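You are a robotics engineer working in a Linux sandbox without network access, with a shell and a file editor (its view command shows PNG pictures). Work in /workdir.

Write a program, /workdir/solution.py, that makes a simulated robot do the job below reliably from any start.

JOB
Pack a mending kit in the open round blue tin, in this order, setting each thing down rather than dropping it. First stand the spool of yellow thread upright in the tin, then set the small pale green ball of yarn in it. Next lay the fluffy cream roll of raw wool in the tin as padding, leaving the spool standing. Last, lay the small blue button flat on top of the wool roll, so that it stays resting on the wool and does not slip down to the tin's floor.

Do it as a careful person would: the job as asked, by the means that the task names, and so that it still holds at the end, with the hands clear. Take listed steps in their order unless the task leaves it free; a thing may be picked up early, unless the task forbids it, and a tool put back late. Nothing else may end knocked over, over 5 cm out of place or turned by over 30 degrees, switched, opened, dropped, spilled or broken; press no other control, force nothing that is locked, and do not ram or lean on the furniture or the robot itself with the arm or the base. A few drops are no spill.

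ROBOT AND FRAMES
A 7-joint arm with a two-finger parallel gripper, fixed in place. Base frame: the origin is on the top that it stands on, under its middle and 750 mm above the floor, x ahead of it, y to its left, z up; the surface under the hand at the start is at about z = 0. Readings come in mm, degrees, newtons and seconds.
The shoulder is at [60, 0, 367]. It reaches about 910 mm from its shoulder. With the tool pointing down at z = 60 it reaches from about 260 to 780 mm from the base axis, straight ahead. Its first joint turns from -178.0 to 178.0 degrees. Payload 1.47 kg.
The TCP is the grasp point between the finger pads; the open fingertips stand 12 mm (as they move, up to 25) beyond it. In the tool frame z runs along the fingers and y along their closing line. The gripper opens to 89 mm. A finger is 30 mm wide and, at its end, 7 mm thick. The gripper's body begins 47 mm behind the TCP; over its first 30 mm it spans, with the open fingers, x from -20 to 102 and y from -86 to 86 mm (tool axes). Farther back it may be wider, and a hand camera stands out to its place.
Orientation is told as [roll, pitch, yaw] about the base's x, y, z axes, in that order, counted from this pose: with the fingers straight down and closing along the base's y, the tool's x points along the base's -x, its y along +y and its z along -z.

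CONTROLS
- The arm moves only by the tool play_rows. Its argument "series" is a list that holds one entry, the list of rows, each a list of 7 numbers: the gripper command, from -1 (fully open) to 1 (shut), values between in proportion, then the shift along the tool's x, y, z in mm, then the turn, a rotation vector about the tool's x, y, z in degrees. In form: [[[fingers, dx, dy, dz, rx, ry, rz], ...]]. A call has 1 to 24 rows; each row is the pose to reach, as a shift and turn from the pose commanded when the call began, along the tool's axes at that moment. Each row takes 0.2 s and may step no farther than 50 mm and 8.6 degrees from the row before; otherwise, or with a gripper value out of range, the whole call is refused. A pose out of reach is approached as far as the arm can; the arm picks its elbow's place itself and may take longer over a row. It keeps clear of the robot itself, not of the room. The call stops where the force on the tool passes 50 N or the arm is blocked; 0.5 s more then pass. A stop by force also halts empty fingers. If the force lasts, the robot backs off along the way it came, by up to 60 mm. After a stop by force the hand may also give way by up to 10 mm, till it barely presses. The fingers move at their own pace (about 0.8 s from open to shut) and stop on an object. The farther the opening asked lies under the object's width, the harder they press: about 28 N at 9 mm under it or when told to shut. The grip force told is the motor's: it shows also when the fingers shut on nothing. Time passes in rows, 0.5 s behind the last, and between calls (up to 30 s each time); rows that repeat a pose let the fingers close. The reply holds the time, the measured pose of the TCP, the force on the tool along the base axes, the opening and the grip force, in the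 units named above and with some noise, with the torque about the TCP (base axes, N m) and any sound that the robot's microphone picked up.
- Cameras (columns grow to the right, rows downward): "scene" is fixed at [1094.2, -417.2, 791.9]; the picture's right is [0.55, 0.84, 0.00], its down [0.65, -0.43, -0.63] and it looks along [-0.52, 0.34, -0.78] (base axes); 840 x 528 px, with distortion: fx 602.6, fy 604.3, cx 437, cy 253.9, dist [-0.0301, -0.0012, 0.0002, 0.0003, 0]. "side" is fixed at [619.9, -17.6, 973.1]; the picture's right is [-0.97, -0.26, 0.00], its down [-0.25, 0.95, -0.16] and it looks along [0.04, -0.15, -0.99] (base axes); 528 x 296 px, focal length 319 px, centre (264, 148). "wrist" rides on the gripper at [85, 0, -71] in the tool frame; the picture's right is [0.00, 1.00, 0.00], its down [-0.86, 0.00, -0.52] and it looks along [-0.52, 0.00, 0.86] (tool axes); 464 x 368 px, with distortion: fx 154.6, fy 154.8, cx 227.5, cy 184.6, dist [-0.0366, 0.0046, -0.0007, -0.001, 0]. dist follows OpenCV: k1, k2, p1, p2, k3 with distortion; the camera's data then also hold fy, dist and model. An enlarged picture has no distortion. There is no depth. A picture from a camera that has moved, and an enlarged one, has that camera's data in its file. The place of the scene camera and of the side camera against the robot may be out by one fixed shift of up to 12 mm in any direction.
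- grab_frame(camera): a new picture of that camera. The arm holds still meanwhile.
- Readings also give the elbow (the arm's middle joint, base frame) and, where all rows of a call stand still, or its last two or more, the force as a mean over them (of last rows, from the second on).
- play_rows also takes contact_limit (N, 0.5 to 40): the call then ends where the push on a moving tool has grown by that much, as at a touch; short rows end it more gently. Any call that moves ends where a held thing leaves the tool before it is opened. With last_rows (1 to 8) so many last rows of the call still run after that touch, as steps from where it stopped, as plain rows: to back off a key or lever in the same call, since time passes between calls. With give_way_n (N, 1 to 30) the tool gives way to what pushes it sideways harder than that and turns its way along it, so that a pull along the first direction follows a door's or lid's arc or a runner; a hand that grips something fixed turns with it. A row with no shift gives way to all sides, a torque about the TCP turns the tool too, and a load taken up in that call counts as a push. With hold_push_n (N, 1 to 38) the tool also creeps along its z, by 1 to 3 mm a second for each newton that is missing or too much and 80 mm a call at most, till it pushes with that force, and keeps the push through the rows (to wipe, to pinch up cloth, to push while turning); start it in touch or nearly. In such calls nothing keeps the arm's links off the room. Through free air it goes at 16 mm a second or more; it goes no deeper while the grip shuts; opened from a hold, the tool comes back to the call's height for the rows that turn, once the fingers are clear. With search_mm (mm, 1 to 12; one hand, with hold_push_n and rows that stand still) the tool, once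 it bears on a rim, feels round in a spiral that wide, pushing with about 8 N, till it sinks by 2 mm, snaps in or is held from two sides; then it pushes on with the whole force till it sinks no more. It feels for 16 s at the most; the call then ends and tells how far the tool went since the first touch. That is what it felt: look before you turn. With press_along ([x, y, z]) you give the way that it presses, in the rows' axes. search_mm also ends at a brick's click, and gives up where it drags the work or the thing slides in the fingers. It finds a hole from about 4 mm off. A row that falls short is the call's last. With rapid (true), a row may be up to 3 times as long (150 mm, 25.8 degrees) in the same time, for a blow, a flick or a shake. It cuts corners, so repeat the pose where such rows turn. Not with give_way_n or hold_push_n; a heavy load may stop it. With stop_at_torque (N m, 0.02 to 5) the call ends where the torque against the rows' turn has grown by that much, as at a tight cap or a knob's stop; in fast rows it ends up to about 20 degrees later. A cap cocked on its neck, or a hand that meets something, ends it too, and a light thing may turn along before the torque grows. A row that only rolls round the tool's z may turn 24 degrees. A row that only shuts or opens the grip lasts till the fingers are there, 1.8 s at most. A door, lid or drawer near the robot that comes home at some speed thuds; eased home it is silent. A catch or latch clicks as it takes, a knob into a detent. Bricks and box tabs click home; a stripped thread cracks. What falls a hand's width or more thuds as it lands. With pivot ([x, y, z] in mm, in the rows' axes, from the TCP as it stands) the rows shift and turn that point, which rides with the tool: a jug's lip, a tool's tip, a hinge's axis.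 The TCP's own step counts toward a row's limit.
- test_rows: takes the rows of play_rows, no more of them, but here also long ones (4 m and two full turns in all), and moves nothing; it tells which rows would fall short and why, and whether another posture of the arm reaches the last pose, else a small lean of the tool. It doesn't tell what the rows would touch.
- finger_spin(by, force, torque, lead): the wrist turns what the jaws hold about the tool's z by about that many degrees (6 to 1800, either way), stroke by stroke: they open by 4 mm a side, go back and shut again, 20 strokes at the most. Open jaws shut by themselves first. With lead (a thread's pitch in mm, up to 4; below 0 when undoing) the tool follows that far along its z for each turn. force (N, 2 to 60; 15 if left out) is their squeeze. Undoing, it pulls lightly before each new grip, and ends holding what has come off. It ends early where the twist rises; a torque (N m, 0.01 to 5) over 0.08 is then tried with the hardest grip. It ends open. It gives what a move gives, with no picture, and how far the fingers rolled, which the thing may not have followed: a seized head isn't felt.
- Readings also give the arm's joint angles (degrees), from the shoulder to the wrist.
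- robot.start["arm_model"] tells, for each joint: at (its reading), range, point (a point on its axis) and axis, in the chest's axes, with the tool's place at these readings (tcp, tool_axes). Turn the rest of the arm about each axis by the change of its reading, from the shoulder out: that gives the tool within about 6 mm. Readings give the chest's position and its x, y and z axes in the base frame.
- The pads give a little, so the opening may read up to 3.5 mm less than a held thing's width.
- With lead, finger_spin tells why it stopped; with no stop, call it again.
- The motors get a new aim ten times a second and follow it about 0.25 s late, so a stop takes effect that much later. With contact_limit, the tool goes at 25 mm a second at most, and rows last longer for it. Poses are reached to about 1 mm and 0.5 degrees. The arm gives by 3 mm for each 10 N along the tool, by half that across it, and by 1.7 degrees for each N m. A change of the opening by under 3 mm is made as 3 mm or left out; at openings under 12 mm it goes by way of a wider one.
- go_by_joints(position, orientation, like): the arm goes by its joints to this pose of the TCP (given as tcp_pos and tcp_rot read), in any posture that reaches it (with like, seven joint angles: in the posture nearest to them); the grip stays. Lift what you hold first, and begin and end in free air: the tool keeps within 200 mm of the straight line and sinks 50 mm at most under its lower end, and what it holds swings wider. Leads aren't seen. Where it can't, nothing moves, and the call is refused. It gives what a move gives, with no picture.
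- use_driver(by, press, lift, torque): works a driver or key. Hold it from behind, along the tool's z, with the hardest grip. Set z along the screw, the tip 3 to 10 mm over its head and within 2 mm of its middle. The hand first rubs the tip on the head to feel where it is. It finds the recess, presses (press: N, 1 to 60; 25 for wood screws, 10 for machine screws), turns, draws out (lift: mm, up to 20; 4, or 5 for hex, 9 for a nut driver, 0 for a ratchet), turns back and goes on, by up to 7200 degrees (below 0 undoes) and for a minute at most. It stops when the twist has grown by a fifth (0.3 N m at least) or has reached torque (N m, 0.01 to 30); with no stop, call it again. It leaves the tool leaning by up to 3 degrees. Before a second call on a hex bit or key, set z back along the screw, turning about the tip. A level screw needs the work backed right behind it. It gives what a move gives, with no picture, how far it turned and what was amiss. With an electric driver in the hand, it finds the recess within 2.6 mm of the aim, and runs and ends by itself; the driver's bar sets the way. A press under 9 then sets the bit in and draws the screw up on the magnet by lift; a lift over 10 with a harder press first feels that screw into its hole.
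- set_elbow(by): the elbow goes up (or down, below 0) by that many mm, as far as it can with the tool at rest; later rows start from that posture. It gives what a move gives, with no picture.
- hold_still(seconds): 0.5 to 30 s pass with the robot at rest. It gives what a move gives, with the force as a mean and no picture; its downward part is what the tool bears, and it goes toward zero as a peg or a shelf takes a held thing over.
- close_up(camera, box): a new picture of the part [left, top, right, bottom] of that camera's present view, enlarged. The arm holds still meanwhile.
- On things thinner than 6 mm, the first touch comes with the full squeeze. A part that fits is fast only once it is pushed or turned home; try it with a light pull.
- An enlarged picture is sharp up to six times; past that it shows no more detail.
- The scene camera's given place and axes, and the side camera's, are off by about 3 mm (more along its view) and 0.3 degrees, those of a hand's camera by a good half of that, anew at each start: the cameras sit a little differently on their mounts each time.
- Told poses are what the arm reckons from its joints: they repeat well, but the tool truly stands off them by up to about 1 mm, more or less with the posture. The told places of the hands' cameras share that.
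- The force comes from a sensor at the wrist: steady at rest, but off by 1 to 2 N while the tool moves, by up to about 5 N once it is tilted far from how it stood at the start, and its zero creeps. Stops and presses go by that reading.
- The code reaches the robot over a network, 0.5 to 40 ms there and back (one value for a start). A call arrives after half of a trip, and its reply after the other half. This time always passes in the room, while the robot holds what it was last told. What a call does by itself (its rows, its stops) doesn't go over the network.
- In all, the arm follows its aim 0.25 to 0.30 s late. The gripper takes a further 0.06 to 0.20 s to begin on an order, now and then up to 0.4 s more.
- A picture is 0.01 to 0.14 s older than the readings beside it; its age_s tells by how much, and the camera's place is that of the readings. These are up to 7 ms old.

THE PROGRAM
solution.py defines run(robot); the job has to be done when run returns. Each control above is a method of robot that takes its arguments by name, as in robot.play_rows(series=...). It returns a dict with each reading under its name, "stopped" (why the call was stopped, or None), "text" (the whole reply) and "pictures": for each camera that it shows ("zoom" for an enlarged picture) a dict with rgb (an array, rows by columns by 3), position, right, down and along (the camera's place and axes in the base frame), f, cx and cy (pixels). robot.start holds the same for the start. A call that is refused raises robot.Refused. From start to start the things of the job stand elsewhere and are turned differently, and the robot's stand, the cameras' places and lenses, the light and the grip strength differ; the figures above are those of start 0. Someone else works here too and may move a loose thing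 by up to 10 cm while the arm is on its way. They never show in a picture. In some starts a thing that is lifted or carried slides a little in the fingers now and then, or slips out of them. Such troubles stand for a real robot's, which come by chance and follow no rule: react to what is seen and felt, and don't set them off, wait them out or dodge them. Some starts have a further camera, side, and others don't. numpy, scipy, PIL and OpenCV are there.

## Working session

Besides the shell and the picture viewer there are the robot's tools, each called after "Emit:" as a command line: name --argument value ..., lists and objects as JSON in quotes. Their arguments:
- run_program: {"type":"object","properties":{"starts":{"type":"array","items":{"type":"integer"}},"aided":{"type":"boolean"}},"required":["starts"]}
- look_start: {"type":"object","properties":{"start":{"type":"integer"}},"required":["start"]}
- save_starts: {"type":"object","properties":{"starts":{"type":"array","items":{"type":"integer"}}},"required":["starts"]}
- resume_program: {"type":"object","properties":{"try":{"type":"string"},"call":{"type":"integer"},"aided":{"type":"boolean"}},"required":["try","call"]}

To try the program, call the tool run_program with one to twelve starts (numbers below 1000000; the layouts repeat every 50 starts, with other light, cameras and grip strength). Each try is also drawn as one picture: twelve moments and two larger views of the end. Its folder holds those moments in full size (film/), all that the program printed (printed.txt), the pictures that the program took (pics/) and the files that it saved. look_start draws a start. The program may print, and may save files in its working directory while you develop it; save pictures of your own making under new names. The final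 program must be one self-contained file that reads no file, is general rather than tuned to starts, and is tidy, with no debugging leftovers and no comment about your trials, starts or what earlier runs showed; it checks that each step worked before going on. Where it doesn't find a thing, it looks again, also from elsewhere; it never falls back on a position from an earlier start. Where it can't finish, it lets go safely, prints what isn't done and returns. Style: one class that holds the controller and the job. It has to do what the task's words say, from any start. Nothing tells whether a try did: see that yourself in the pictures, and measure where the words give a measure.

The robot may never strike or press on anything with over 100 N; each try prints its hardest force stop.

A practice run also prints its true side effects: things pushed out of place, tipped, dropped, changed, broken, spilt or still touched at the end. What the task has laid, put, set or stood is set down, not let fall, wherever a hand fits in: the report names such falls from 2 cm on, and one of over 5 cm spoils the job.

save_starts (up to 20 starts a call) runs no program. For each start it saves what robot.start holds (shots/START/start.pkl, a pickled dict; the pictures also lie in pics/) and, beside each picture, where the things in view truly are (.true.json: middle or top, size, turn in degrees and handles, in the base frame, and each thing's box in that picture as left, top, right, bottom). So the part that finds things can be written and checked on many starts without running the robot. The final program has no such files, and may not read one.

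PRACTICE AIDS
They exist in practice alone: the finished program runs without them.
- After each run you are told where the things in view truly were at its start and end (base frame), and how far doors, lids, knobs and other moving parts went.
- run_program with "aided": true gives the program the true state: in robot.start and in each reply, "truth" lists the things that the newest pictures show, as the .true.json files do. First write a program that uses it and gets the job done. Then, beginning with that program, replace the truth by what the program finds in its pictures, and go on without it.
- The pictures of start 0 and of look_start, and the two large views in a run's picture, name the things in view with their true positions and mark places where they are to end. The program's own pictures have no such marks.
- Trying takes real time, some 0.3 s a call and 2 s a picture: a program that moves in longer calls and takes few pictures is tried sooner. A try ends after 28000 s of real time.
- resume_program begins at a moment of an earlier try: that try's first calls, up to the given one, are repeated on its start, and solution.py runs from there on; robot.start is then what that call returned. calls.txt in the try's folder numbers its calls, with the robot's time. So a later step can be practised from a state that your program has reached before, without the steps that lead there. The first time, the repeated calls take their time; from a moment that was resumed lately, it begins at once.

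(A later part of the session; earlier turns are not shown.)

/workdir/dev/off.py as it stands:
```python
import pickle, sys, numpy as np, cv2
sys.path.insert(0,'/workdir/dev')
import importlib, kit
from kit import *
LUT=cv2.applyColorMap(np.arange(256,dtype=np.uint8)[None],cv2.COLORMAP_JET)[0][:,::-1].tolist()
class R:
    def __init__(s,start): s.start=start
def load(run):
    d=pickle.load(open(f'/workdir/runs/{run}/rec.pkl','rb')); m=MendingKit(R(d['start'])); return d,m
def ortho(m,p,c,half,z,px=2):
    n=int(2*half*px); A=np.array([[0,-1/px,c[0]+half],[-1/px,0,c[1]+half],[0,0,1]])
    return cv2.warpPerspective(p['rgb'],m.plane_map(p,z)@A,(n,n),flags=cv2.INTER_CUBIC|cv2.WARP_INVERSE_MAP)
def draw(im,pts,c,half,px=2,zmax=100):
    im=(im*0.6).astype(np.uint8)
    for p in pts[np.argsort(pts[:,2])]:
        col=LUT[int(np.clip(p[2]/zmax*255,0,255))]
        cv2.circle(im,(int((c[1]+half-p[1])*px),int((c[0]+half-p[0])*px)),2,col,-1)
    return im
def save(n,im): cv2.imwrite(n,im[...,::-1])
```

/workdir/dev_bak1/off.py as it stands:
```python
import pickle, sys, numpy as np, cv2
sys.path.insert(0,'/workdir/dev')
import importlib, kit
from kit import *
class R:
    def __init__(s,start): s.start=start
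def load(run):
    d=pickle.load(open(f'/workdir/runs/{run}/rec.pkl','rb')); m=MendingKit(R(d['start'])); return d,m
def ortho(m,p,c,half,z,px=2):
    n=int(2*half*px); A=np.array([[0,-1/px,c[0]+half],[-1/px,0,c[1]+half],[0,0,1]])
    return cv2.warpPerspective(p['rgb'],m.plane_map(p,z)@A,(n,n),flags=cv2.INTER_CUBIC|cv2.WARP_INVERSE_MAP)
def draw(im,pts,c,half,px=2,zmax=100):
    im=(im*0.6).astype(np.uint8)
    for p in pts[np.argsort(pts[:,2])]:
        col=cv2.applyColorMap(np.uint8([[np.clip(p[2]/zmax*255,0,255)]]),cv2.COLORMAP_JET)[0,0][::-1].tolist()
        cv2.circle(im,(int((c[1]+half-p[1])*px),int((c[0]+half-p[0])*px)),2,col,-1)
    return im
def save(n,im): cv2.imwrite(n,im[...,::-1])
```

```bash
cd /workdir && cat dev/part_c.py dev/part_d.py
```

```text
    # ------------------------------------------------------------------ choosing grips and places

    def grip_option(self, name, thing, cost, point, axes, gap, yaw, tilt):
        """A grip at a pose, with its cost and the balls (its load) that cover the thing once it is held."""
        _, width, height = SIZE[name]
        centres = [13 * UP, 30 * UP] if name == "spool" else [height / 2 * UP]
        if name == "wool":
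            centres += [centres[0] + s * self.unit(thing["yaw"]) for s in (-29, -15, 15, 29)]
        load = [[*axes.T @ (thing["at"] + c - point), 0, 0, 0, width / 2] for c in centres]
        load = [[x, abs(y), *rest] for x, y, *rest in load]
        roll = self.wrapped(yaw - self.outward(point))
        cost += (tilt / (22 if tilt > 0 else 15)) ** 2 + abs(roll) / 200
        cost += 4 * sum(self.apart(point, failed["point"]) < 15 and np.abs(axes - failed["axes"]).max() < 0.3
                        for failed in self.failed_grips)
        foot = self.tilted(yaw, tilt).T @ (thing["at"] - point) * [1, 0, 1]
        return dict(name=name, cost=cost, point=point, axes=axes, gap=gap, roll=roll, tilt=tilt, foot=foot,
                    parts=self.hand(gap), load=np.array(load, np.float32))

    def pinch_point(self, spot, axes, gap, above, bite):
        """The TCP at which the pads stop `above` a spot and are centred on it `bite` higher up."""
        sign = 1 if axes[2, 0] >= 0 else -1
        slope = max(abs(axes[2, 0] / axes[2, 2]), 1e-3)
        inset = (min(bite / slope, 30 * np.hypot(1, slope) - bite * slope) - bite * slope) / 2
        corner = axes @ [-15 * sign, 0, self.tip(gap)]
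        return spot - corner - sign * inset * self.unit(self.heading(axes[:, 0])) + above * UP

    def wool_grips(self, thing):
        """The ways to take the wool roll across its width."""
        for flip, skew, tilt, sideways, shift, room in itertools.product(
                (0, 180), (0, -10, 10, -20, 20, -30, 30), (0, 8, 16, 24, 30, 36, 42), (0, -8, 8),
                (-14, 0, 8, 16), (20, 12)):
            yaw = thing["yaw"] + flip + skew
            gap = 39 / np.cos(np.radians(skew)) + 32 * np.tan(np.radians(abs(skew))) + room
            axes = self.tilted(yaw, tilt, sideways)
            point = self.pinch_point(thing["at"] + shift * self.unit(yaw - skew), axes, 39, 2 + abs(sideways) / 2, 9)
            # A tilted hand only fits into the tin if little of the roll sticks out ahead of it.
            cost = ((shift - 0.4 * tilt) / 9) ** 2 + (skew / 14) ** 2 + abs(sideways) / 2 + (20 - room) / 5
            if abs(self.wrapped(yaw - self.outward(thing["at"]))) <= 160:
                yield self.grip_option("wool", thing, cost, point, axes, gap, yaw, tilt)

    def round_grips(self, name, thing):
        """The ways to take a round thing, from any side."""
        at, tilts = thing["at"], [tilt for tilt in TILTS if tilt >= LEAST_TILT[name]]
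        for yaw, tilt in itertools.product(self.outward(at) + np.arange(-160, 161, 8), tilts):
            axes = self.tilted(yaw, tilt)
            if name == "button":
                choices = [((34 - gap) ** 2 / 12, self.pinch_point(at, axes, 22, 0, 1.4), gap) for gap in (34, 30, 27)]
            elif name == "ball":
                choices = [((52 - gap) / 4, self.pinch_point(at, axes, 25, 3, 11), gap) for gap in (52, 45)]
            else:
                # The nearer the pads' corners are to the spool's top, the farther the hand reaches.
                bites = ((0, 4, 4), (1, 7, 11), (3, 9, 17), (12, 11, 19.5), (30, 12.5, 22))
                choices = [(cost + (44 - gap) / 4, at + 41 * UP - axes @ [x * np.clip(tilt / 30, -1, 1), 0, z], gap)
                           for cost, x, z in bites for gap in (44, 38)]
            for cost, point, gap in choices:
                yield self.grip_option(name, thing, cost, point, axes, gap, yaw, tilt)

    def spots(self, name):
        """Where a thing could go, and with which yaw of the hand, each with a cost."""
        if name == "button":
            wool = self.packed["wool"]
            for shift, flip, skew in itertools.product((0, -7, 7, -14, 14), (0, 180), range(-90, 90, 15)):
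                spot = wool["at"] + shift * self.unit(wool["yaw"]) + SIZE["wool"][2] * UP
                yield spot, wool["yaw"] + flip + skew, abs(shift) / 3 + abs(skew) / 15
            return
        out, best = self.outward(self.tin), self.beside(self.tin, *BEST_SPOT[name])
        for x, y in itertools.product(range(-144, 145, 12), repeat=2):
            spot = best + [x, y, TIN_FLOOR]
            if self.apart(spot, self.tin) < TIN_RADIUS - 25:
                # The wool needs a lane through the middle, which the spool and the ball have to leave free.
                in_lane = min(max(0, 57 - self.apart(spot, self.tin)) ** 2 / 40, 12)
                for roll in range(-150, 151, 15):
                    crosswise = 4 * abs(np.sin(np.radians(roll)))
                    yield spot, out + roll, np.hypot(x, y) / 8 + (crosswise if name == "wool" else in_lane)

    def places(self):
        """All the ways to set the held thing down at the tilt at which it was taken."""
        held, shut = self.held, self.state["finger_gap"]
        gap = max(shut, SIZE[held["name"]][1]) + 10
        parts = np.vstack([self.hand(gap), self.hand(shut)[:2], held["load"]])
        for spot, yaw, cost in self.spots(held["name"]):
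            roll = self.wrapped(yaw - self.outward(self.tin))
            if abs(roll) <= 160:
                axes = self.tilted(yaw, held["tilt"])
                yield dict(cost=cost + abs(roll - held["roll"]) / 200, point=spot - axes @ held["foot"], axes=axes,
                           gap=gap, parts=parts, load=held["load"], spot=spot, yaw=yaw)

    # ------------------------------------------------------------------ looking for things

    def look_at(self, point, yaw, back, height):
        """A wide picture of a point from some way behind it."""
        self.look_down(point * LEVEL - back * self.unit(yaw) + height * UP, yaw)
        return self.wide_photo()

    def find_tin(self):
        """Find the tin where the fixed cameras show it, or else by looking all around."""
        around = [SHOULDER + 560 * self.unit(angle) for angle in (0, -35, -70, 35, 70)]
        leads = [self.spot_tin(picture, around[0], 450) for camera, picture in self.robot.start["pictures"].items()
                 if camera != "wrist"]
        for lead in [lead for lead in leads if lead is not None] + around:
            self.overview = self.look_at(lead, self.outward(lead), 150, SEARCH_HEIGHT)
            tin = self.spot_tin(self.overview, lead, 260)
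            if tin is not None:
                return tin
        raise RuntimeError("the tin was not found")

    def true_up_camera(self):
        """Measure the tin from two opposite sides; half of the difference is the camera's own error."""
        places = []
        for turn in (80, -100):
            picture = self.look_at(self.tin, self.outward(self.tin) + turn, 120, VIEW_HEIGHT + 20)
            places.append(self.spot_tin(picture, self.tin, 20))
        if all(place is not None for place in places) and self.apart(*places) < 20:
            self.lens_error = np.array([picture["right"], picture["down"]]) @ (places[1] - places[0]) / 2
            self.tin = np.mean(places, axis=0)

    def sees_past_tin(self, lens, point):
        """Whether the tin's wall leaves the sight of a point on the table, or on the tin's floor, free."""
        sight = np.linspace(point, point + (lens - point) * TIN_HEIGHT / lens[2], 10)
        return np.abs(self.apart(sight, self.tin) - TIN_RADIUS).min() > 16

    def study(self, name, guess, recentre=True):
        """Look closely at where a thing should be; if it is near there, map what stands around it."""
        out = self.outward(guess)
        steps = [(-110, 0), (-70, 70), (-70, -70), (-170, 0), (0, 90), (0, -90)]
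        if name != "spool":  # a spool's thread only shows from the side
            steps += [(-40, 0), (0, 0), (20, 0)]
        lenses = [self.beside(guess, *step) + VIEW_HEIGHT * UP for step in steps]
        for lens in sorted(lenses, key=lambda lens: not self.sees_past_tin(lens, guess))[:4]:
            wide = self.look_at(lens, out, 0, VIEW_HEIGHT)
            for rough in self.sightings(name, wide, guess * LEVEL, 130):
                close = self.photo_of(rough["at"], 85)
                thing = self.spot(name, close, rough["at"], 15)
                if thing and thing["sure"]:
                    if recentre and self.apart(thing["at"], guess) > 40:
                        return self.study(name, thing["at"], False) or self.study(name, guess, False)
                    self.map_clutter(name, thing, wide, close)
                    return thing
        return None

    def leads(self, name):
        """Places to look for a thing: where it was last, and what looks like it in views from all around the tin."""
        if name in self.last_seen:
            yield self.last_seen[name]
        yield from (thing["at"] for thing in self.sightings(name, self.overview, self.tin, 400))
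        for step in ((0, 0), (190, -60), (50, -220), (90, 200), (210, -240), (250, 120), (-130, -120), (-130, 150)):
            middle = self.beside(self.tin, *step)
            picture = self.look_at(middle, self.outward(middle), 150, SEARCH_HEIGHT)
            yield from (thing["at"] for thing in self.sightings(name, picture, middle, 400))

    def find(self, name):
        """Follow up the leads to a thing until a close look shows it."""
        tried = []
        for lead in self.leads(name):
            if all(self.apart(lead, place) > 30 for place in tried):
                tried.append(lead)
                thing = self.study(name, lead)
                if thing:
                    return thing
        raise RuntimeError(f"the {name} was not found")

    def in_place(self, name, thing):
        """Whether a thing is as the job wants it, and the spool leaves room for what follows it."""
        if name == "spool" and "ball" not in self.packed and self.apart(thing["at"], self.tin) < 40:
            return False
        if name != "button":
            return self.in_tin(thing["at"])
        wool = self.packed.get("wool")
        return bool(wool) and all(abs((thing["at"] - wool["at"]) @ self.unit(wool["yaw"] + turn)) < most
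                                  for turn, most in ((0, 30), (90, 11)))

    def inspect(self):
        """Measure the tin and what is in it, and strike off whatever is not as it should be."""
        tin = self.spot_tin(self.look_at(self.tin, self.outward(self.tin), 130, VIEW_HEIGHT), self.tin, 130)
        self.tin = self.find_tin() if tin is None else tin
        picture = self.photo_of(self.tin + 20 * UP, 105)
        for name in [name for name in STEPS if name in self.packed]:
            floor = (TIN_FLOOR + (SIZE["wool"][2] if name == "button" else 0)) * UP
            thing = (self.spot(name, picture, self.packed[name]["at"] * LEVEL + floor, 14, least=0.65)
                     or self.spot(name, picture, self.tin + floor, 90))
            if thing and self.in_place(name, thing):
                self.packed[name] = thing
            else:
                self.last_seen[name] = (thing or self.packed[name])["at"]
                del self.packed[name]

    # ------------------------------------------------------------------ the job

    def holding(self):
        """Whether the fingers still stand as wide as the thing that they took."""
        if not self.held:
            return False
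        least, most = HELD_GAP[self.held["name"]]
        return least < self.state["finger_gap"] < most

    def approach(self, way):
        """Bring the open fingers down a way in, as far as the camera still sees the thing; False if stopped."""
        self.set_gap(way["gap"])
        if not self.travel(way["corners"][-1], way["axes"]):
            return False
        self.way = way
        lens = way["axes"] @ LENS
        hover = max(way["point"][2] + 40, SIZE[way["name"]][2] + np.hypot(*lens[:2]) - lens[2])
        return self.follow(hover, step=5, rest=3, contact_limit=4.0)

    def grasp(self, way):
        """Go down the last part of a way, shut the fingers and lift a little; False if nothing is in them."""
        point = way["point"]
        if not self.follow(point[2] + 5, step=3, rest=1, contact_limit=4.0):
            return False
        if way["name"] == "button":
            touch = self.touch_down(point, way["axes"], 4)
            if touch is None or touch > point[2] + 3:
                return False
            point = point * LEVEL + (touch - 0.6) * UP  # the fingertips rest lightly on the table
            self.move(point, way["axes"], rest=2)
        elif not self.move(point, way["axes"], step=1.5, rest=2, contact_limit=4.0):
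            return False
        self.fingers(BUTTON_PINCH if way["name"] == "button" else 0)
        self.held = way
        if self.holding():
            self.follow(point[2] + 12, step=4)
        return self.holding()

    def pick(self, name, thing):
        """Take a thing by the best grip there is room for; False if that failed or the thing has been moved."""
        seen_twice = name in self.last_seen and self.apart(self.last_seen[name], thing["at"]) < 5
        self.last_seen[name] = thing["at"]
        grips = self.wool_grips(thing) if name == "wool" else self.round_grips(name, thing)
        way = self.best_way(grips, self.obstacles())
        if not way and seen_twice:
            raise RuntimeError(f"the {name} is out of reach")
        if not way or way["least"] < -4:
            return False
        arrived = self.approach(way)
        if arrived and not (seen_twice or self.spot(name, self.photo_of(thing["at"], 60), thing["at"], 10)):
            return False
        if not (arrived and self.grasp(way)):
            self.failed_grips.append(way)
        return self.holding()

    def carry(self, way):
        """Carry the held thing over to another way down, as low as there is room; False if it is lost."""
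        height = SAFE_HEIGHT
        if self.way:
            parts = np.vstack([self.hand(self.state["finger_gap"]), way["load"]])
            cloud = np.vstack(self.obstacles())
            for level in np.arange(way["point"][2] + 125, SAFE_HEIGHT, 25):
                route = self.route(*((self.on_way(end, level), end["axes"]) for end in (self.way, way)), 15)
                if all(self.clearance(*pose, parts, cloud) > 15 and self.spare_reach(*pose) > 3 for pose in route):
                    height = level
                    break
            if not self.follow(height):
                return False
            self.way = None
        if not self.move(self.on_way(way, height), way["axes"], step=25, rest=3):
            return False
        self.way = way
        return self.holding()

    def set_down(self, way, early):
        """Lower the held thing until it touches, and let go; False if it does not, or over `early` too high."""
        point = way["point"]
        if not self.follow(point[2] + 45):
            return False
        self.follow(point[2] + 14, step=3, contact_limit=3.0)
        touch = self.touch_down(point, way["axes"], 10)
        if touch is None or touch > point[2] + early or not self.holding():
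            return False
        self.held = None
        self.fingers(way["gap"])
        self.follow(touch + 30, step=5)
        return True

    def tin_stays(self):
        """Whether the hand camera shows the tin where it was measured."""
        tin = self.spot_tin(self.photo_of(self.tin + TIN_HEIGHT * UP, 150), self.tin, 110, least=0.3)
        return tin is not None and self.apart(tin, self.tin) < 10

    def put(self, name):
        """Set the held thing in its place; after a failure, look at the tin again."""
        seen_twice = False
        for _ in range(4):
            if name == "button" and "wool" not in self.packed:
                return
            way = self.best_way(self.places(), self.obstacles(without="wool" if name == "button" else None), keep=15)
            if not way or way["least"] < -3:
                return
            if self.carry(way) and (seen_twice or self.tin_stays()) and self.set_down(way, 16 if seen_twice else 6):
                self.packed[name] = dict(at=way["spot"], yaw=way["yaw"])
            if not self.holding():
                return
            tin = self.tin
            self.inspect()
            seen_twice = self.apart(tin, self.tin) < 5

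    def free_hand(self):
        """Set what is still held back where it was taken, or open the fingers if it is gone."""
        if self.holding():
            self.failed_grips.append(self.held)
            self.rise()
            if not (self.carry(self.held) and self.set_down(self.held, 40)) and self.holding():
                raise RuntimeError(f"the {self.held['name']} could not be set down")
        if self.held:
            self.last_seen[self.held["name"]] = self.pose()[0] * LEVEL
            self.fingers(max(self.held["gap"], self.state["finger_gap"] + 10))
            self.held = None

    def pack(self, name):
        """One try at one step of the job."""
        thing = self.find(name)
        if self.in_place(name, thing):
            self.packed[name] = thing
            return
        picked = self.pick(name, thing)
        if picked:
            self.put(name)
        self.free_hand()
        if picked:
            self.inspect()

    def run(self):
        """Do the steps in their order, going back to any that a look into the tin shows undone."""
        tries = dict.fromkeys(STEPS, 0)
        try:
            self.tin = self.find_tin()
            self.true_up_camera()
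            while len(self.packed) < len(STEPS):
                name = next(name for name in STEPS if name not in self.packed)
                tries[name] += 1
                if tries[name] > 7:
                    raise RuntimeError(f"too many tries with the {name}")
                self.pack(name)
        except (RuntimeError, self.robot.Refused) as trouble:
            print("Stopped:", trouble)
            with contextlib.suppress(RuntimeError, self.robot.Refused):
                self.free_hand()
        self.rise()
        for name, step in STEPS.items():
            if name not in self.packed:
                print("Not done:", step)


def run(robot):
    MendingKit(robot).run()
```

```bash
cd /workdir && cat runs/047_start47/log.txt | cut -c1-220; cat dev/dbg.py; cat dev/show.py; cat dev/build.sh
```

```text
0.0   tin pic None 450 [171.4 431.6   0. ] err [1.4 1.6]
0.0   tin pic None 450 [175.9 427.5   0. ] err [ 5.9 -2.5]
5.8   tin pic 0 260 [170.8 431.9   0. ] err [0.8 1.9]
10.7   tin pic 1 20 [170.6 429.6   0. ] err [ 0.6 -0.4]
19.5   tin pic 2 20 [170.9 430.5   0. ] err [0.9 0.5]
19.5   lens error [-0.4  0.1]
19.5   spot spool pic 0 400 [425.1 483.    0. ] 0 sure n 3 err [-3.9  0. ] cpu 0.8
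24.9   spot spool pic 3 130 [429.  482.6   0. ] 0 sure n 3 err [ 0.  -0.4] cpu 0.2
24.9   spot spool pic 4 15 [429.  482.1   0. ] 0 sure n 1 err [-0.  -0.9] cpu 0.0
34.5 way spool yaw-out 48 lean 23 gap 44 cost 2.6 total 2.6 least 15.2 spare 37 [428.2 486.4  43.5] lift 40 back 0 cpu 5.5 [3423, 2027]
51.5   spot spool pic 12 10 [428.1 484.9   0. ] 0 sure n 1 err [-0.9  1.9] cpu 0.0
54.5 MOVED spool [429.0, 483.0, 22.0] [406.0, 568.0, 22.0] 0 tcp [428.5, 485.6, 82.8]
62.0 PICK spool False gap 0.0 ([406.0, 568.0, 22.0], 67.0, 0)
72.6   spot spool pic 13 130 [406.6 566.8   0. ] 0 sure n 3 err [ 0.6 -1.2] cpu 0.1
72.6   spot spool pic 14 15 [406.6 566.1   0. ] 0 sure n 1 err [ 0.6 -1.9] cpu 0.0
74.5   spot spool pic 15 130 [406.1 567.7   0. ] 0 sure n 2 err [ 0.1 -0.3] cpu 0.1
74.5   spot spool pic 16 15 [406.2 567.3   0. ] 0 sure n 1 err [ 0.2 -0.7] cpu 0.0
83.8 way spool yaw-out 0 lean 0 gap 44 cost 0.0 total 0.0 least 20.0 spare 55 [406.2 567.3  45. ] lift 40 back 0 cpu 1.4 [4352, 1458]
96.4   spot spool pic 24 10 [407.3 569.    0. ] 0  n 1 err [1.3 1. ] cpu 0.0
104.1 PICK spool True gap 27.3 ([406.0, 568.0, 33.0], 67.0, 0)
104.1 way spool yaw-out 69 lean 0 gap 38 cost 3.6 total 3.6 least 8.7 spare 187 [125.3 451.7  49. ] lift 40 back 0 cpu 1.3 [4352, 1458]
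112.8   tin pic 25 110 [168.4 431.1   0. ] err [-1.6  1.1]
123.0 touch 0.7
126.5 PUT spool True [125.3 451.7   4. ] ([125.0, 453.0, 26.0], 159.0, 0)
134.8   tin pic 26 130 [171.4 430.7   0. ] err [1.4 0.7]
134.8   spot spool pic 27 14 NONE true [125. 453.   4.] cpu 0.0
134.8   spot spool pic 27 90 NONE true [125. 453.   4.] cpu 0.1
134.8 INSPECT []
136.7   spot spool pic 28 130 [124.5 453.4   4. ] 0 sure n 1 err [-0.5  0.4] cpu 0.1
136.7   spot spool pic 29 15 [125.1 453.2   4. ] 0 sure n 1 err [0.1 0.2] cpu 0.0
145.7   spot ball pic 0 400 [ 23.4 651.6   0. ] -6  n 1 err [1.4 2.6] cpu 2.6
151.2   spot ball pic 37 130 [ 22.4 651.3   0. ] -1 sure n 1 err [0.4 2.3] cpu 0.7
151.2   spot ball pic 38 15 [ 22.6 651.1   0. ] 0 sure n 1 err [0.6 2.1] cpu 0.1
161.4 way ball yaw-out 48 lean 28 gap 52 cost 1.9 total 5.2 least 4.5 spare 126 [ 27.2 647.4  32. ] lift 40 back 0 cpu 4.6 [6951, 54]
178.7   spot ball pic 46 10 [ 22.2 651.3   0. ] 0 sure n 1 err [0.2 2.3] cpu 0.1
187.5 PICK ball True gap 24.5 ([23.0, 649.0, 23.0], None, None)
187.5 way ball yaw-out -84 lean 28 gap 47 cost 0.8 total 0.9 least 8.4 spare 179 [215.5 408.9  36. ] lift 40 back 0 cpu 1.4 [6951, 54]
201.0   tin pic 47 110 [172.4 429.7   0. ] err [ 2.4 -0.3]
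211.1 touch 1.2
214.6 PUT ball True [221.2 407.5   4. ] ([220.0, 409.0, 18.0], None, None)
228.0   tin pic 48 130 [171.3 430.6   0. ] err [1.3 0.6]
228.0   spot spool pic 49 14 NONE true [125. 453.   4.] cpu 0.0
228.0   spot spool pic 49 90 NONE true [125. 453.   4.] cpu 0.1
228.0   spot ball pic 49 14 [220.  406.9   4. ] -2 sure n 1 err [-0.  -2.1] cpu 0.1
228.0 INSPECT ['ball']
230.1   spot spool pic 50 130 [124.3 453.7   4. ] 0 sure n 1 err [-0.7  0.7] cpu 0.2
230.1   spot spool pic 51 15 [124.8 453.4   4. ] 0 sure n 1 err [-0.2  0.4] cpu 0.0
239.3   spot wool pic 0 400 [257.4 393.2   4. ] 60 sure n 3 err [-138.6  225.2] cpu 5.8
247.8   spot wool pic 59 130 [194.7 399.2   4. ] 21 sure n 1 err [-201.3  231.2] cpu 1.2
247.8   spot wool pic 60 15 NONE true [396. 168.   0.] cpu 0.5
251.3   spot wool pic 61 130 NONE true [396. 168.   0.] cpu 1.1
254.6   spot wool pic 62 130 NONE true [396. 168.   0.] cpu 1.0
257.4   spot wool pic 63 130 [195.2 399.3   4. ] 21 sure n 2 err [-200.8  231.3] cpu 0.9
257.4   spot wool pic 64 15 NONE true [396. 168.   0.] cpu 0.5
257.4   spot wool pic 65 15 NONE true [396. 168.   0.] cpu 0.5
261.6   spot wool pic 66 130 NONE true [396. 168.   0.] cpu 1.0
264.2   spot wool pic 67 130 NONE true [396. 168.   0.] cpu 1.1
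267.3   spot wool pic 68 130 [307.4 670.6   0. ] 51  n 1 err [-88.6 502.6] cpu 1.2
267.3   spot wool pic 69 15 NONE true [396. 168.   0.] cpu 0.5
271.0   spot wool pic 70 130 NONE true [396. 168.   0.] cpu 1.0
276.0   spot wool pic 71 130 NONE true [396. 168.   0.] cpu 1.0
277.7 STOP [-113.6, 369.7, 245.3] [0.1, -0.1, 0.2] stopped in row 1: the arm was blocked (arm near the robot's 
278.9 SHORT hed as far as the arm can: row 1 (row 1: the arm would meet the robot's body; short by 9.0 mm and 0.0 degrees)


import pickle, time
NAMES={'spool':'thread spool','ball':'small green yarn ball','wool':'roll of raw wool','button':'button','tin':'bobbin tin'}
class Debug(MendingKit):
    def __init__(s,robot):
        super().__init__(robot); s.pics=[]; s.joints=[]; s.true={}; s.log=[]; s.calls=[]; s.learn(robot.start); s.stage=''
    def learn(s,o):
        for k,n in NAMES.items():
            c=[t for t in o.get('truth',[]) if t['name']==n]
            if k=='spool' and k in s.true:
                if not hasattr(s,'others'): pass
                tin=s.tin0; a=np.radians(tin['yaw']); R=np.array([[np.cos(a),np.sin(a)],[-np.sin(a),np.cos(a)]])
                c=[t for t in c if min(np.hypot(*(R@(np.array(t['centre'][:2])-tin['centre'][:2])-q)) for q in ((170,5),(170,105)))>3 or t['centre'][2]>24]
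            if c and k in s.true and not (s.held and s.held['name']==k) and np.linalg.norm(np.subtract(c[0]['centre'],s.true[k]['centre']))>3: s.say('MOVED',k,s.true[k]['centre'],c[0]['centre'],c[0].get('tilt'),'tcp',s.state['tcp_pos'])
            if c: s.true[k]=c[0]
        if not hasattr(s,'tin0') and 'tin' in s.true: s.tin0=s.true['tin']
    def say(s,*a):
        s.log.append(' '.join(str(np.round(x,1) if isinstance(x,(np.ndarray,float)) else x) for x in (s.state['time_s'],)+a))
    def play(s,path,**k):
        ok=super().play(path,**k); s.learn(s.state)
        import sys; f=sys._getframe(1); st=[]
        while f and len(st)<4: st.append(f.f_code.co_name); f=f.f_back
        s.joints.append('%.1f %s %s %s'%(s.state['time_s'],np.round(s.state['joint angles']).astype(int).tolist(),np.round(s.state['tcp_pos']).astype(int).tolist(),'/'.join(st[1:])))
        if s.held and s.held['name'] in s.true and any(t['name']==NAMES[s.held['name']] for t in s.state.get('truth',[])):
            t=s.true[s.held['name']]; p,a=s.pose(); rel=a.T@(t['centre']-p); t=dict(t,tilt=(t.get('tilt') or 0) if s.way else 0)
            if getattr(s,'rel',None) is not None and (np.linalg.norm(rel-s.rel[0])>2.5 or abs((t.get('tilt') or 0)-s.rel[1])>3): s.say('SLIDE',s.held['name'],s.rel[0],'->',rel,'tilt',s.rel[1],t.get('tilt'),'gap',s.state['finger_gap'],'tcp',p)
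            s.rel=(rel,t.get('tilt') or 0)
        if not s.held: s.rel=None
        if s.state['stopped']:
            if not(k.get('contact_limit')==2.0 and 'changed by' in s.state['stopped']): s.say('STOP',s.state['tcp_pos'],s.state['force'],s.state['stopped'][:60])
        elif 'out of reach' in s.state['text']: s.say('SHORT',[l for l in s.state['text'].split('\n') if 'out of reach' in l][0][-110:])
        return ok
    def photo(s,box):
        o=s.robot.close_up(camera='wrist',box=[int(b) for b in box]); s.learn(o); p=o['pictures']['zoom']; p=dict(p,position=p['position']-s.lens_error@[p['right'],p['down']])
        import sys; f=sys._getframe(1); st=[]
        while f and len(st)<4: st.append(f.f_code.co_name); f=f.f_back
        p.update(truth=dict(s.true),stage=st,tcp=s.pose(),gap=s.state['finger_gap'],idx=len(s.pics),held=s.held and s.held['name'],item=s.stage,time=s.state['time_s']); s.pics.append(p); return p
    def as_thing(s,name):
        t=s.true.get(name)
        if not t: return None
        c=np.array(t['centre'],float); lying=name=='spool' and t['tilt']>45
        z=c[2]-(14 if lying else SIZE[name][2]/2); z=0 if z<2 else 4 if z<8 else z
        return dict(at=c*LEVEL+z*UP,yaw=t.get('yaw',0),lying=lying)
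    def sightings(s,name,picture,near,reach,**k):
        t=s.as_thing(name); t0=time.process_time(); f=super().sightings(name,picture,near,reach,**k); r=f[0] if f else None
        s.say('  spot',name,'pic',picture.get('idx'),reach,*([r['at'],round(r['yaw']),'sure'*bool(r['sure']),'n',len(f)] if r else ['NONE']),*(['err',(r['at']-t['at'])[:2]] if r and t else ['true',t['at']] if t else []),'cpu',time.process_time()-t0)
        return f
    def spot_tin(s,picture,near,reach,**k):
        t=s.true.get('tin'); t=None if not t else np.array(t['centre'])*LEVEL
        r=super().spot_tin(picture,near,reach,**k)
        s.say('  tin pic',picture.get('idx'),reach,'NONE' if r is None else r,'err',None if r is None or t is None else (r-t)[:2])
        return r
    def true_up_camera(s):
        super().true_up_camera(); s.say('  lens error',s.lens_error)
    def map_clutter(s,name,thing,wide,close):
        super().map_clutter(name,thing,wide,close); s.calls.append(('map',name,thing,wide['idx'],s.clutter,s.tall))
    def tall_things(s,point):
        s.tall=super().tall_things(point); return s.tall
    def find(s,name):
        s.stage=name; return super().find(name)
    def best_way(s,options,clouds,**k):
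        t=time.process_time(); w=super().best_way(options,clouds,**k)
        if w:
            y,l=s.yaw_and_lean(w['axes'])
            s.say('way',s.stage,'yaw-out %.0f lean %.0f gap %.0f cost %.1f total %.1f least %.1f spare %.0f'%(s.wrapped(y-s.outward(w['point'])),np.linalg.norm(l),w['gap'],w['cost'],w['total'],w['least'],s.spare_reach(w['point'],w['axes'])),w['point'],'lift %.0f back %.0f'%(w['corners'][1][2]-w['point'][2],np.linalg.norm(w['corners'][2]-w['corners'][1])),'cpu %.1f'%(time.process_time()-t),[len(c) for c in clouds])
        else: s.say('NO WAY')
        return w
    def pick(s,name,thing):
        r=super().pick(name,thing); s.say('PICK',name,r,'gap',s.state['finger_gap'],s.brief(name)); return r
    def brief(s,name):
        t=s.true.get(name); return (t['centre'],t.get('yaw'),t.get('tilt')) if t else ''
    def put(s,name):
        super().put(name); r=name in s.packed; s.say('PUT',s.stage,r,s.packed.get(s.stage,{}).get('at'),s.brief(s.stage)); return r
    def touch_down(s,point,*a,**k):
        r=super().touch_down(point,*a,**k); s.say('touch',None if r is None else r-point[2]); return r
    def inspect(s):
        r=super().inspect(); s.say('INSPECT',list(s.packed)); return r
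def run(robot):
    d=Debug(robot)
    try: d.run()
    finally:
        open('joints.txt','w').write('\n'.join(d.joints)+'\n'); open('log.txt','w').write('\n'.join(d.log)+'\n'); pickle.dump(dict(pics=d.pics,calls=d.calls,start=robot.start),open('rec.pkl','wb'))
from ds import *
# show.py run cols idx...
d,m=load(sys.argv[1]); cols=int(sys.argv[2]); idx=list(map(int,sys.argv[3:]))
ims=[]
for i in idx:
    im=np.zeros((374,464,3),np.uint8); r=d['pics'][i]['rgb'][:374,:464]; im[:r.shape[0],:r.shape[1]]=r
    cv2.putText(im,f"{i} {kind(d['pics'][i])}",(4,14),0,0.5,(0,255,255),1); ims.append(im)
while len(ims)%cols: ims.append(ims[0]*0)
save('/workdir/dev/m1.png',np.vstack([np.hstack(ims[k:k+cols]) for k in range(0,len(ims),cols)]))
#!/bin/bash
# usage: build.sh debug|final
cd /workdir
cat dev/part_a.py dev/part_b.py dev/part_v.py dev/part_c.py dev/part_d.py > dev/kit.py
cp dev/kit.py solution.py
case $1 in debug) cat dev/dbg.py >> solution.py;; esac
[ -n "$2" ] && cat dev/$2 >> solution.py
python3 -m py_compile solution.py
```

```bash
cd /workdir && ls runs/047_start47 runs/047_start47/pics | head -120; cat dev/ds.py
```

```text
runs/047_start47:
calls.txt
film
film.png
joints.txt
log.txt
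pics
printed.txt
rec.pkl
solution.py

runs/047_start47/pics:
000_scene.json
000_scene.png
000_side.json
000_side.png
000_wrist.json
000_wrist.png
003_zoom.json
003_zoom.png
005_zoom.json
005_zoom.png
009_zoom.json
009_zoom.png
012_zoom.json
012_zoom.png
013_zoom.json
013_zoom.png
015_zoom.json
015_zoom.png
016_zoom.json
016_zoom.png
018_zoom.json
018_zoom.png
019_zoom.json
019_zoom.png
022_zoom.json
022_zoom.png
024_zoom.json
024_zoom.png
026_zoom.json
026_zoom.png
032_zoom.json
032_zoom.png
046_zoom.json
046_zoom.png
047_zoom.json
047_zoom.png
050_zoom.json
050_zoom.png
051_zoom.json
051_zoom.png
053_zoom.json
053_zoom.png
054_zoom.json
054_zoom.png
056_zoom.json
056_zoom.png
057_zoom.json
057_zoom.png
060_zoom.json
060_zoom.png
062_zoom.json
062_zoom.png
064_zoom.json
064_zoom.png
070_zoom.json
070_zoom.png
082_zoom.json
082_zoom.png
096_zoom.json
096_zoom.png
097_zoom.json
097_zoom.png
099_zoom.json
099_zoom.png
100_zoom.json
100_zoom.png
103_zoom.json
103_zoom.png
104_zoom.json
104_zoom.png
106_zoom.json
106_zoom.png
107_zoom.json
107_zoom.png
109_zoom.json
109_zoom.png
111_zoom.json
111_zoom.png
114_zoom.json
114_zoom.png
116_zoom.json
116_zoom.png
117_zoom.json
117_zoom.png
120_zoom.json
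120_zoom.png
121_zoom.json
121_zoom.png
123_zoom.json
123_zoom.png
124_zoom.json
124_zoom.png
126_zoom.json
126_zoom.png
128_zoom.json
128_zoom.png
130_zoom.json
130_zoom.png
136_zoom.json
136_zoom.png
148_zoom.json
148_zoom.png
165_zoom.json
165_zoom.png
166_zoom.json
166_zoom.png
168_zoom.json
168_zoom.png
from off import *
import glob,os
def runs(lo=13,hi=999): return sorted(os.path.basename(os.path.dirname(f)) for f in glob.glob('/workdir/runs/*/rec.pkl') if lo<=int(os.path.basename(os.path.dirname(f))[:3])<=hi)
def kind(p):
    s=p['stage']; return ('W' if s[0]=='wide_photo' else 'C' if s[0]=='photo_of' else 'F')+':'+s[1]
```

```bash
cd /workdir/dev && OMP_NUM_THREADS=1 timeout 200 python3 show.py 047_start47 3 0 26 27 49 59 60 && cat off.py && tail -30 ../runs/047_start47/joints.txt
```

```text
import pickle, sys, numpy as np, cv2
sys.path.insert(0,'/workdir/dev')
import importlib, kit
from kit import *
LUT=cv2.applyColorMap(np.arange(256,dtype=np.uint8)[None],cv2.COLORMAP_JET)[0][:,::-1].tolist()
class R:
    def __init__(s,start): s.start=start
def load(run):
    d=pickle.load(open(f'/workdir/runs/{run}/rec.pkl','rb')); m=MendingKit(R(d['start'])); return d,m
def ortho(m,p,c,half,z,px=2):
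    n=int(2*half*px); A=np.array([[0,-1/px,c[0]+half],[-1/px,0,c[1]+half],[0,0,1]])
    return cv2.warpPerspective(p['rgb'],m.plane_map(p,z)@A,(n,n),flags=cv2.INTER_CUBIC|cv2.WARP_INVERSE_MAP)
def draw(im,pts,c,half,px=2,zmax=100):
    im=(im*0.6).astype(np.uint8)
    for p in pts[np.argsort(pts[:,2])]:
        col=LUT[int(np.clip(p[2]/zmax*255,0,255))]
        cv2.circle(im,(int((c[1]+half-p[1])*px),int((c[0]+half-p[0])*px)),2,col,-1)
    return im
def save(n,im): cv2.imwrite(n,im[...,::-1])
201.0 [140, 26, -61, 135, -8, 36, 103] [216, 410, 161] move/carry/put
202.6 [129, 38, -47, 134, -1, 24, 102] [216, 408, 81] move/follow/set_down
203.6 [129, 39, -47, 134, -1, 23, 103] [216, 409, 76] move/<genexpr>/follow
204.3 [129, 39, -47, 134, -1, 23, 103] [215, 409, 76] move/<genexpr>/follow
206.7 [125, 43, -42, 133, 1, 20, 103] [216, 408, 49] move/follow/set_down
211.1 [124, 45, -41, 132, 2, 19, 103] [216, 410, 37] move/touch_down/touch_down
212.7 [124, 45, -41, 132, 2, 19, 103] [216, 410, 37] set_down/put/put
214.6 [127, 40, -45, 134, 0, 22, 103] [215, 408, 67] move/follow/set_down
215.4 [129, 39, -47, 134, -1, 23, 103] [215, 409, 76] move/<genexpr>/follow
216.2 [128, 39, -46, 133, -1, 24, 102] [215, 409, 76] move/<genexpr>/follow
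218.6 [160, 10, -80, 131, -24, 51, 110] [215, 408, 250] move/follow/rise
222.3 [156, -26, -80, 126, -30, 62, 23] [216, 411, 290] move/unwind/travel
228.0 [75, -17, 0, 164, 2, 2, -1] [162, 396, 245] move/travel/look_down
230.1 [81, -16, 1, 164, 3, 1, -2] [118, 407, 246] move/travel/look_down
231.8 [86, -16, -9, 163, 5, 2, -10] [151, 403, 245] move/stereo_steps/map_clutter
233.4 [81, -24, 2, 170, 3, 3, -2] [114, 376, 245] move/stereo_steps/map_clutter
236.1 [79, -55, 3, 164, 5, 39, -4] [107, 329, 365] move/travel/look_down
237.7 [76, -54, -4, 164, 3, 39, -12] [154, 322, 365] move/stereo_steps/tall_things
239.3 [78, -71, 3, 169, 5, 50, -4] [101, 281, 366] move/stereo_steps/tall_things
247.8 [63, -18, 1, 165, 3, 2, -2] [241, 361, 245] move/travel/look_down
251.3 [53, -20, 27, 165, 0, 4, 17] [163, 388, 245] move/travel/look_down
254.6 [71, -20, -23, 165, 6, 4, -21] [311, 314, 245] move/travel/look_down
257.4 [62, -18, 2, 165, 3, 2, -2] [240, 361, 245] move/travel/look_down
261.6 [66, 13, 5, 129, -4, 6, 2] [251, 551, 246] move/travel/look_down
264.2 [80, 20, -3, 118, -12, 11, 18] [198, 611, 245] move/travel/look_down
267.3 [52, 20, 12, 118, 1, 11, -10] [331, 565, 246] move/travel/look_down
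271.0 [60, 4, 10, 142, -4, 3, 4] [232, 494, 244] move/travel/look_down
276.0 [119, -17, -7, 164, -14, 2, 10] [-114, 370, 245] move/travel/look_down
277.7 [119, -17, -7, 164, -14, 2, 10] [-114, 370, 245] move/travel/look_down
278.9 [124, -17, -13, 163, -33, 3, 29] [-130, 360, 245] move/travel/look_down
```

View /workdir/dev/m1.png

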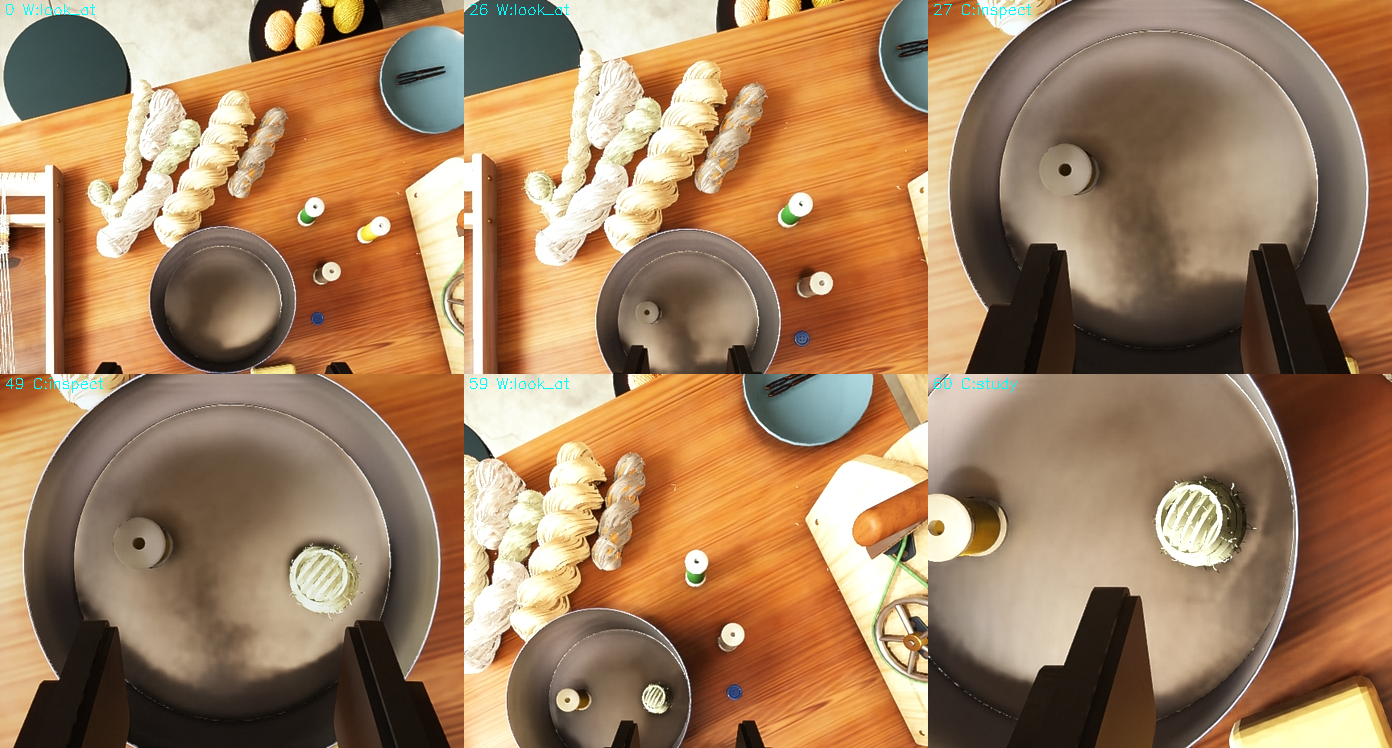

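```bash
cd /workdir && ls shots | tr '\n' ' '; ls shots/47 shots/47/pics 2>/dev/null; cat > dev/w1.py <<'E'
import json,glob,numpy as np,os
N={'spool':'thread spool','ball':'small green yarn ball','wool':'roll of raw wool','button':'button','tin':'bobbin tin'}
rows={}
for d in sorted(glob.glob('/workdir/shots/*'),key=lambda d:int(os.path.basename(d))):
    s=int(os.path.basename(d)); T={}
    for f in glob.glob(d+'/**/*.true.json',recursive=True):
        j=json.load(open(f)); j=j if isinstance(j,list) else j.get('things',j)
        for t in j: T.setdefault(t['name'],{})[tuple(t.get('centre',[0,0,0]))]=t
    out=[]
    for k in ('tin','spool','ball','wool','button'):
        c=list(T.get(N[k],{}))
        out.append(k+' '+'/'.join('%d@%d'%(np.hypot(x-60,y),np.degrees(np.arctan2(y,x-60))) for x,y,z in c))
    print(s,' | '.join(out))
E
python3 dev/w1.py
```

```text
0 1 10 11 12 13 14 15 16 17 18 19 2 20 21 22 23 24 25 26 27 28 29 3 30 31 32 33 34 35 36 37 38 39 4 5 6 7 8 9 0 tin 615@-5 | spool 846@-15 | ball 690@16 | wool 769@-27 | button 779@-11
1 tin 594@46 | spool 807@35 | ball 699@68 | wool 685@27 | button 635@14
2 tin 629@43 | spool 817@36 | ball 720@64 | wool 786@27 | button 664@18
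3 tin 594@46 | spool 807@35 | ball 699@68 | wool 701@20 | button 634@15
4 tin 629@43 | spool 843@34 | ball 720@64 | wool 714@14 | button 641@25
5 tin 594@46 | spool 796@37 | ball 699@68 | wool 764@31 | button 590@15
6 tin 560@50 | spool 775@38/685@39 | ball 682@71 | wool 615@29 | button 751@34
7 tin 594@46 | spool 800@36 | ball 699@68 | wool 752@27 | button 590@19
8 tin 560@50 | spool 751@37 | ball 682@71 | wool 618@16 | button 436@35
9 tin 560@50 | spool 776@38 | ball 682@71 | wool 551@16 | button 629@32
10 tin 594@46 | spool 813@35 | ball 699@68 | wool 676@28 | button 496@36
11 tin 594@46 | spool 799@36/725@36/789@42 | ball 699@68 | wool 617@19 | button 692@19
12 tin 560@50 | spool 769@37 | ball 682@71 | wool 598@32 | button 664@23
13 tin 560@50 | spool 739@40 | ball 682@71 | wool 646@22 | button 758@36
14 tin 560@50 | spool 749@40 | ball 682@71 | wool 682@31 | button 658@24
15 tin 594@46 | spool 799@35/725@36 | ball 699@68 | wool 705@29 | button 726@41
16 tin 560@50 | spool 753@37/685@39/753@45 | ball 682@71 | wool 671@31 | button 629@25
17 tin 594@46 | spool 801@36 | ball 699@68 | wool 766@29 | button 658@21
18 tin 594@46 | spool 777@38/725@36/789@42 | ball 699@68 | wool 655@24 | button 601@17
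19 tin 594@46 | spool 777@38 | ball 699@68 | wool 707@29 | button 705@23
20 tin 629@43 | spool 839@34 | ball 720@64 | wool 794@28 | button 651@13
21 tin 594@46 | spool 777@38 | ball 699@68 | wool 704@21 | button 601@22
22 tin 560@50 | spool 757@36 | ball 682@71 | wool 701@30 | button 572@16
23 tin 594@46 | spool 777@38 | ball 699@68 | wool 758@29 | button 810@36
24 tin 594@46 | spool 799@36/725@36 | ball 699@68 | wool 731@29 | button 652@15
25 tin 629@43 | spool 836@34 | ball 720@64 | wool 744@16 | button 796@37
26 tin 594@46 | spool 777@38 | ball 699@68 | wool 653@18 | button 655@26
27 tin 560@50 | spool 739@40 | ball 682@71 | wool 647@24 | button 726@31
28 tin 629@43 | spool 820@34 | ball 720@64 | wool 739@23 | button 735@16
29 tin 594@46 | spool 777@38/725@36/789@42 | ball 699@68 | wool 701@22 | button 689@33
30 tin 594@46 | spool 791@35 | ball 699@68 | wool 646@14 | button 618@26
31 tin 629@43 | spool 840@33 | ball 720@64 | wool 726@14 | button 747@31
32 tin 594@46 | spool 813@36 | ball 699@68 | wool 739@30 | button 590@29
33 tin 629@43 | spool 845@32 | ball 720@64 | wool 672@16 | button 798@28
34 tin 560@50 | spool 760@38 | ball 682@71 | wool 649@19 | button 683@25
35 tin 629@43 | spool 840@34 | ball 720@64 | wool 704@21 | button 695@14
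36 tin 560@50 | spool 770@36/685@39/753@45 | ball 682@71 | wool 732@32 | button 455@39
37 tin 594@46 | spool 806@35 | ball 699@68 | wool 655@14 | button 705@40
38 tin 594@46 | spool 788@37 | ball 699@68 | wool 741@29 | button 626@19
39 tin 629@43 | spool 847@34 | ball 720@64 | wool 724@27 | button 650@21
```

Emit:
save_starts --starts '[40,41,42,43,44,45,46,47,48,49]'

```text
shots/40: start.pkl, pics/000_scene.true.json, pics/000_wrist.true.json, pics/000_side.true.json
shots/41: start.pkl, pics/000_scene.true.json, pics/000_wrist.true.json, pics/000_side.true.json
shots/42: start.pkl, pics/000_scene.true.json, pics/000_wrist.true.json, pics/000_side.true.json
shots/43: start.pkl, pics/000_scene.true.json, pics/000_wrist.true.json, pics/000_side.true.json
shots/44: start.pkl, pics/000_scene.true.json, pics/000_wrist.true.json, pics/000_side.true.json
shots/45: start.pkl, pics/000_scene.true.json, pics/000_wrist.true.json, pics/000_side.true.json
shots/46: start.pkl, pics/000_scene.true.json, pics/000_wrist.true.json, pics/000_side.true.json
shots/47: start.pkl, pics/000_scene.true.json, pics/000_wrist.true.json, pics/000_side.true.json
shots/48: start.pkl, pics/000_scene.true.json, pics/000_wrist.true.json, pics/000_side.true.json
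shots/49: start.pkl, pics/000_scene.true.json, pics/000_wrist.true.json, pics/000_side.true.json
```

Emit:
look_start --start 47

```text
time_s: 0.0
tcp_pos: [238.7, 404.6, 258.8]
tcp_rot: [0.0, 0.0, -0.1]
force: [0.0, 0.0, 0.0]
torque: [0.0, 0.0, 0.0]
finger_gap: 88.7
grip_force: 0.1
joint angles: [60.6, -0.3, 5.6, 129.2, 0.1, 51.1, -113.8]
elbow: [81.0, 47.0, 660.0]
chest position: [0.1, -0.1, 366.9]
chest axes: [[1.0, 0.0, 0.0], [0.0, 1.0, 0.0], [0.0, 0.0, 1.0]]
pictures: runs/049_start47/pics/000_scene.png, runs/049_start47/pics/000_wrist.png, runs/049_start47/pics/000_side.png
```

View /workdir/runs/049_start47/pics/000_scene.png

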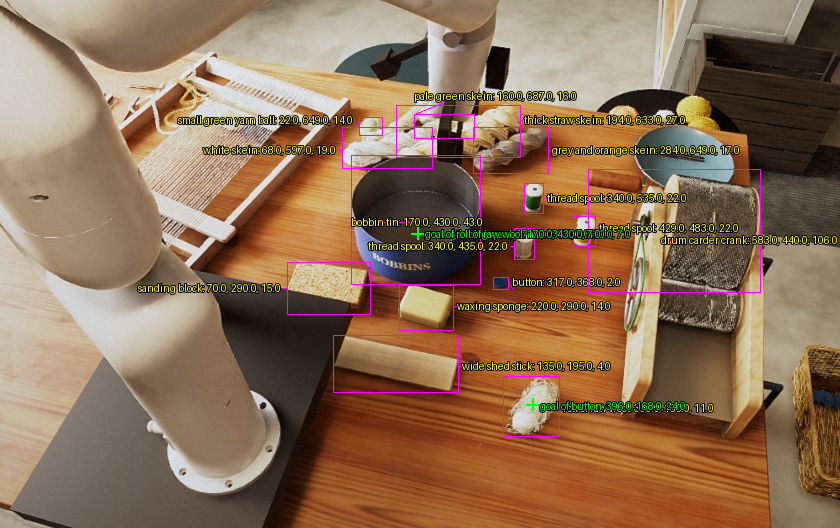

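```bash
cd /workdir && python3 dev/w1.py | tail -10; python3 - <<'E'
import pickle
d=pickle.load(open('/workdir/shots/47/start.pkl','rb'))
print(d['text'][:1500]); print(d['arm_model'])
E
```

```text
40 tin 594@46 | spool 787@36 | ball 699@68 | wool 667@14 | button 656@27
41 tin 594@46 | spool 789@38 | ball 699@68 | wool 718@25 | button 602@19
42 tin 594@46 | spool 777@38 | ball 699@68 | wool 706@29 | button 709@22
43 tin 629@43 | spool 825@34 | ball 720@64 | wool 797@25 | button 742@21
44 tin 615@-5 | spool 847@-15 | ball 690@16 | wool 750@-22 | button 763@-28
45 tin 594@46 | spool 800@36 | ball 699@68 | wool 675@27 | button 627@16
46 tin 594@46 | spool 808@36 | ball 699@68 | wool 665@25 | button 709@40
47 tin 443@75 | spool 607@52/517@57/603@62 | ball 650@93 | wool 375@26 | button 448@55
48 tin 594@46 | spool 777@35 | ball 699@68 | wool 661@14 | button 709@23
49 tin 594@46 | spool 796@34 | ball 699@68 | wool 714@28 | button 656@23
time_s: 0.0
tcp_pos: [238.7, 404.6, 258.8]
tcp_rot: [0.0, 0.0, -0.1]
force: [0.0, 0.0, 0.0]
torque: [0.0, 0.0, 0.0]
finger_gap: 88.7
grip_force: 0.1
joint angles: [60.6, -0.3, 5.6, 129.2, 0.1, 51.1, -113.8]
elbow: [81.0, 47.0, 660.0]
chest position: [0.1, -0.1, 366.9]
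chest axes: [[1.0, 0.0, 0.0], [0.0, 1.0, 0.0], [0.0, 0.0, 1.0]]
{'at': [60.56, -0.26, 5.59, 129.17, 0.07, 51.13, -113.81], 'range': [[-175.0, 175.0], [-116.0, 118.0], [-175.0, 175.0], [-3.0, 181.0], [-175.0, 175.0], [-95.0, 178.0], [-175.0, 175.0]], 'point': [[60.0, 0.0, 0.0], [60.0, 0.0, 0.0], [59.3, -1.2, 293.0], [80.6, 46.8, 293.3], [208.1, 335.1, 138.5], [208.1, 335.1, 138.5], [238.8, 404.5, 41.4]], 'axis': [[0.0, 0.0, 1.0], [-0.8708, 0.4916, 0.0], [-0.0023, -0.004, 1.0], [-0.9146, 0.4045, -0.0004], [0.315, 0.7116, -0.628], [-0.9142, 0.4052, 0.0005], [-0.0007, -0.0003, -1.0]], 'slides': [False, False, False, False, False, False, False], 'tcp': [238.7, 404.5, -108.4], 'tool_axes': [[-1.0, 0.0016, 0.0007], [0.0016, 1.0, -0.0003], [-0.0007, -0.0003, -1.0]]}
```

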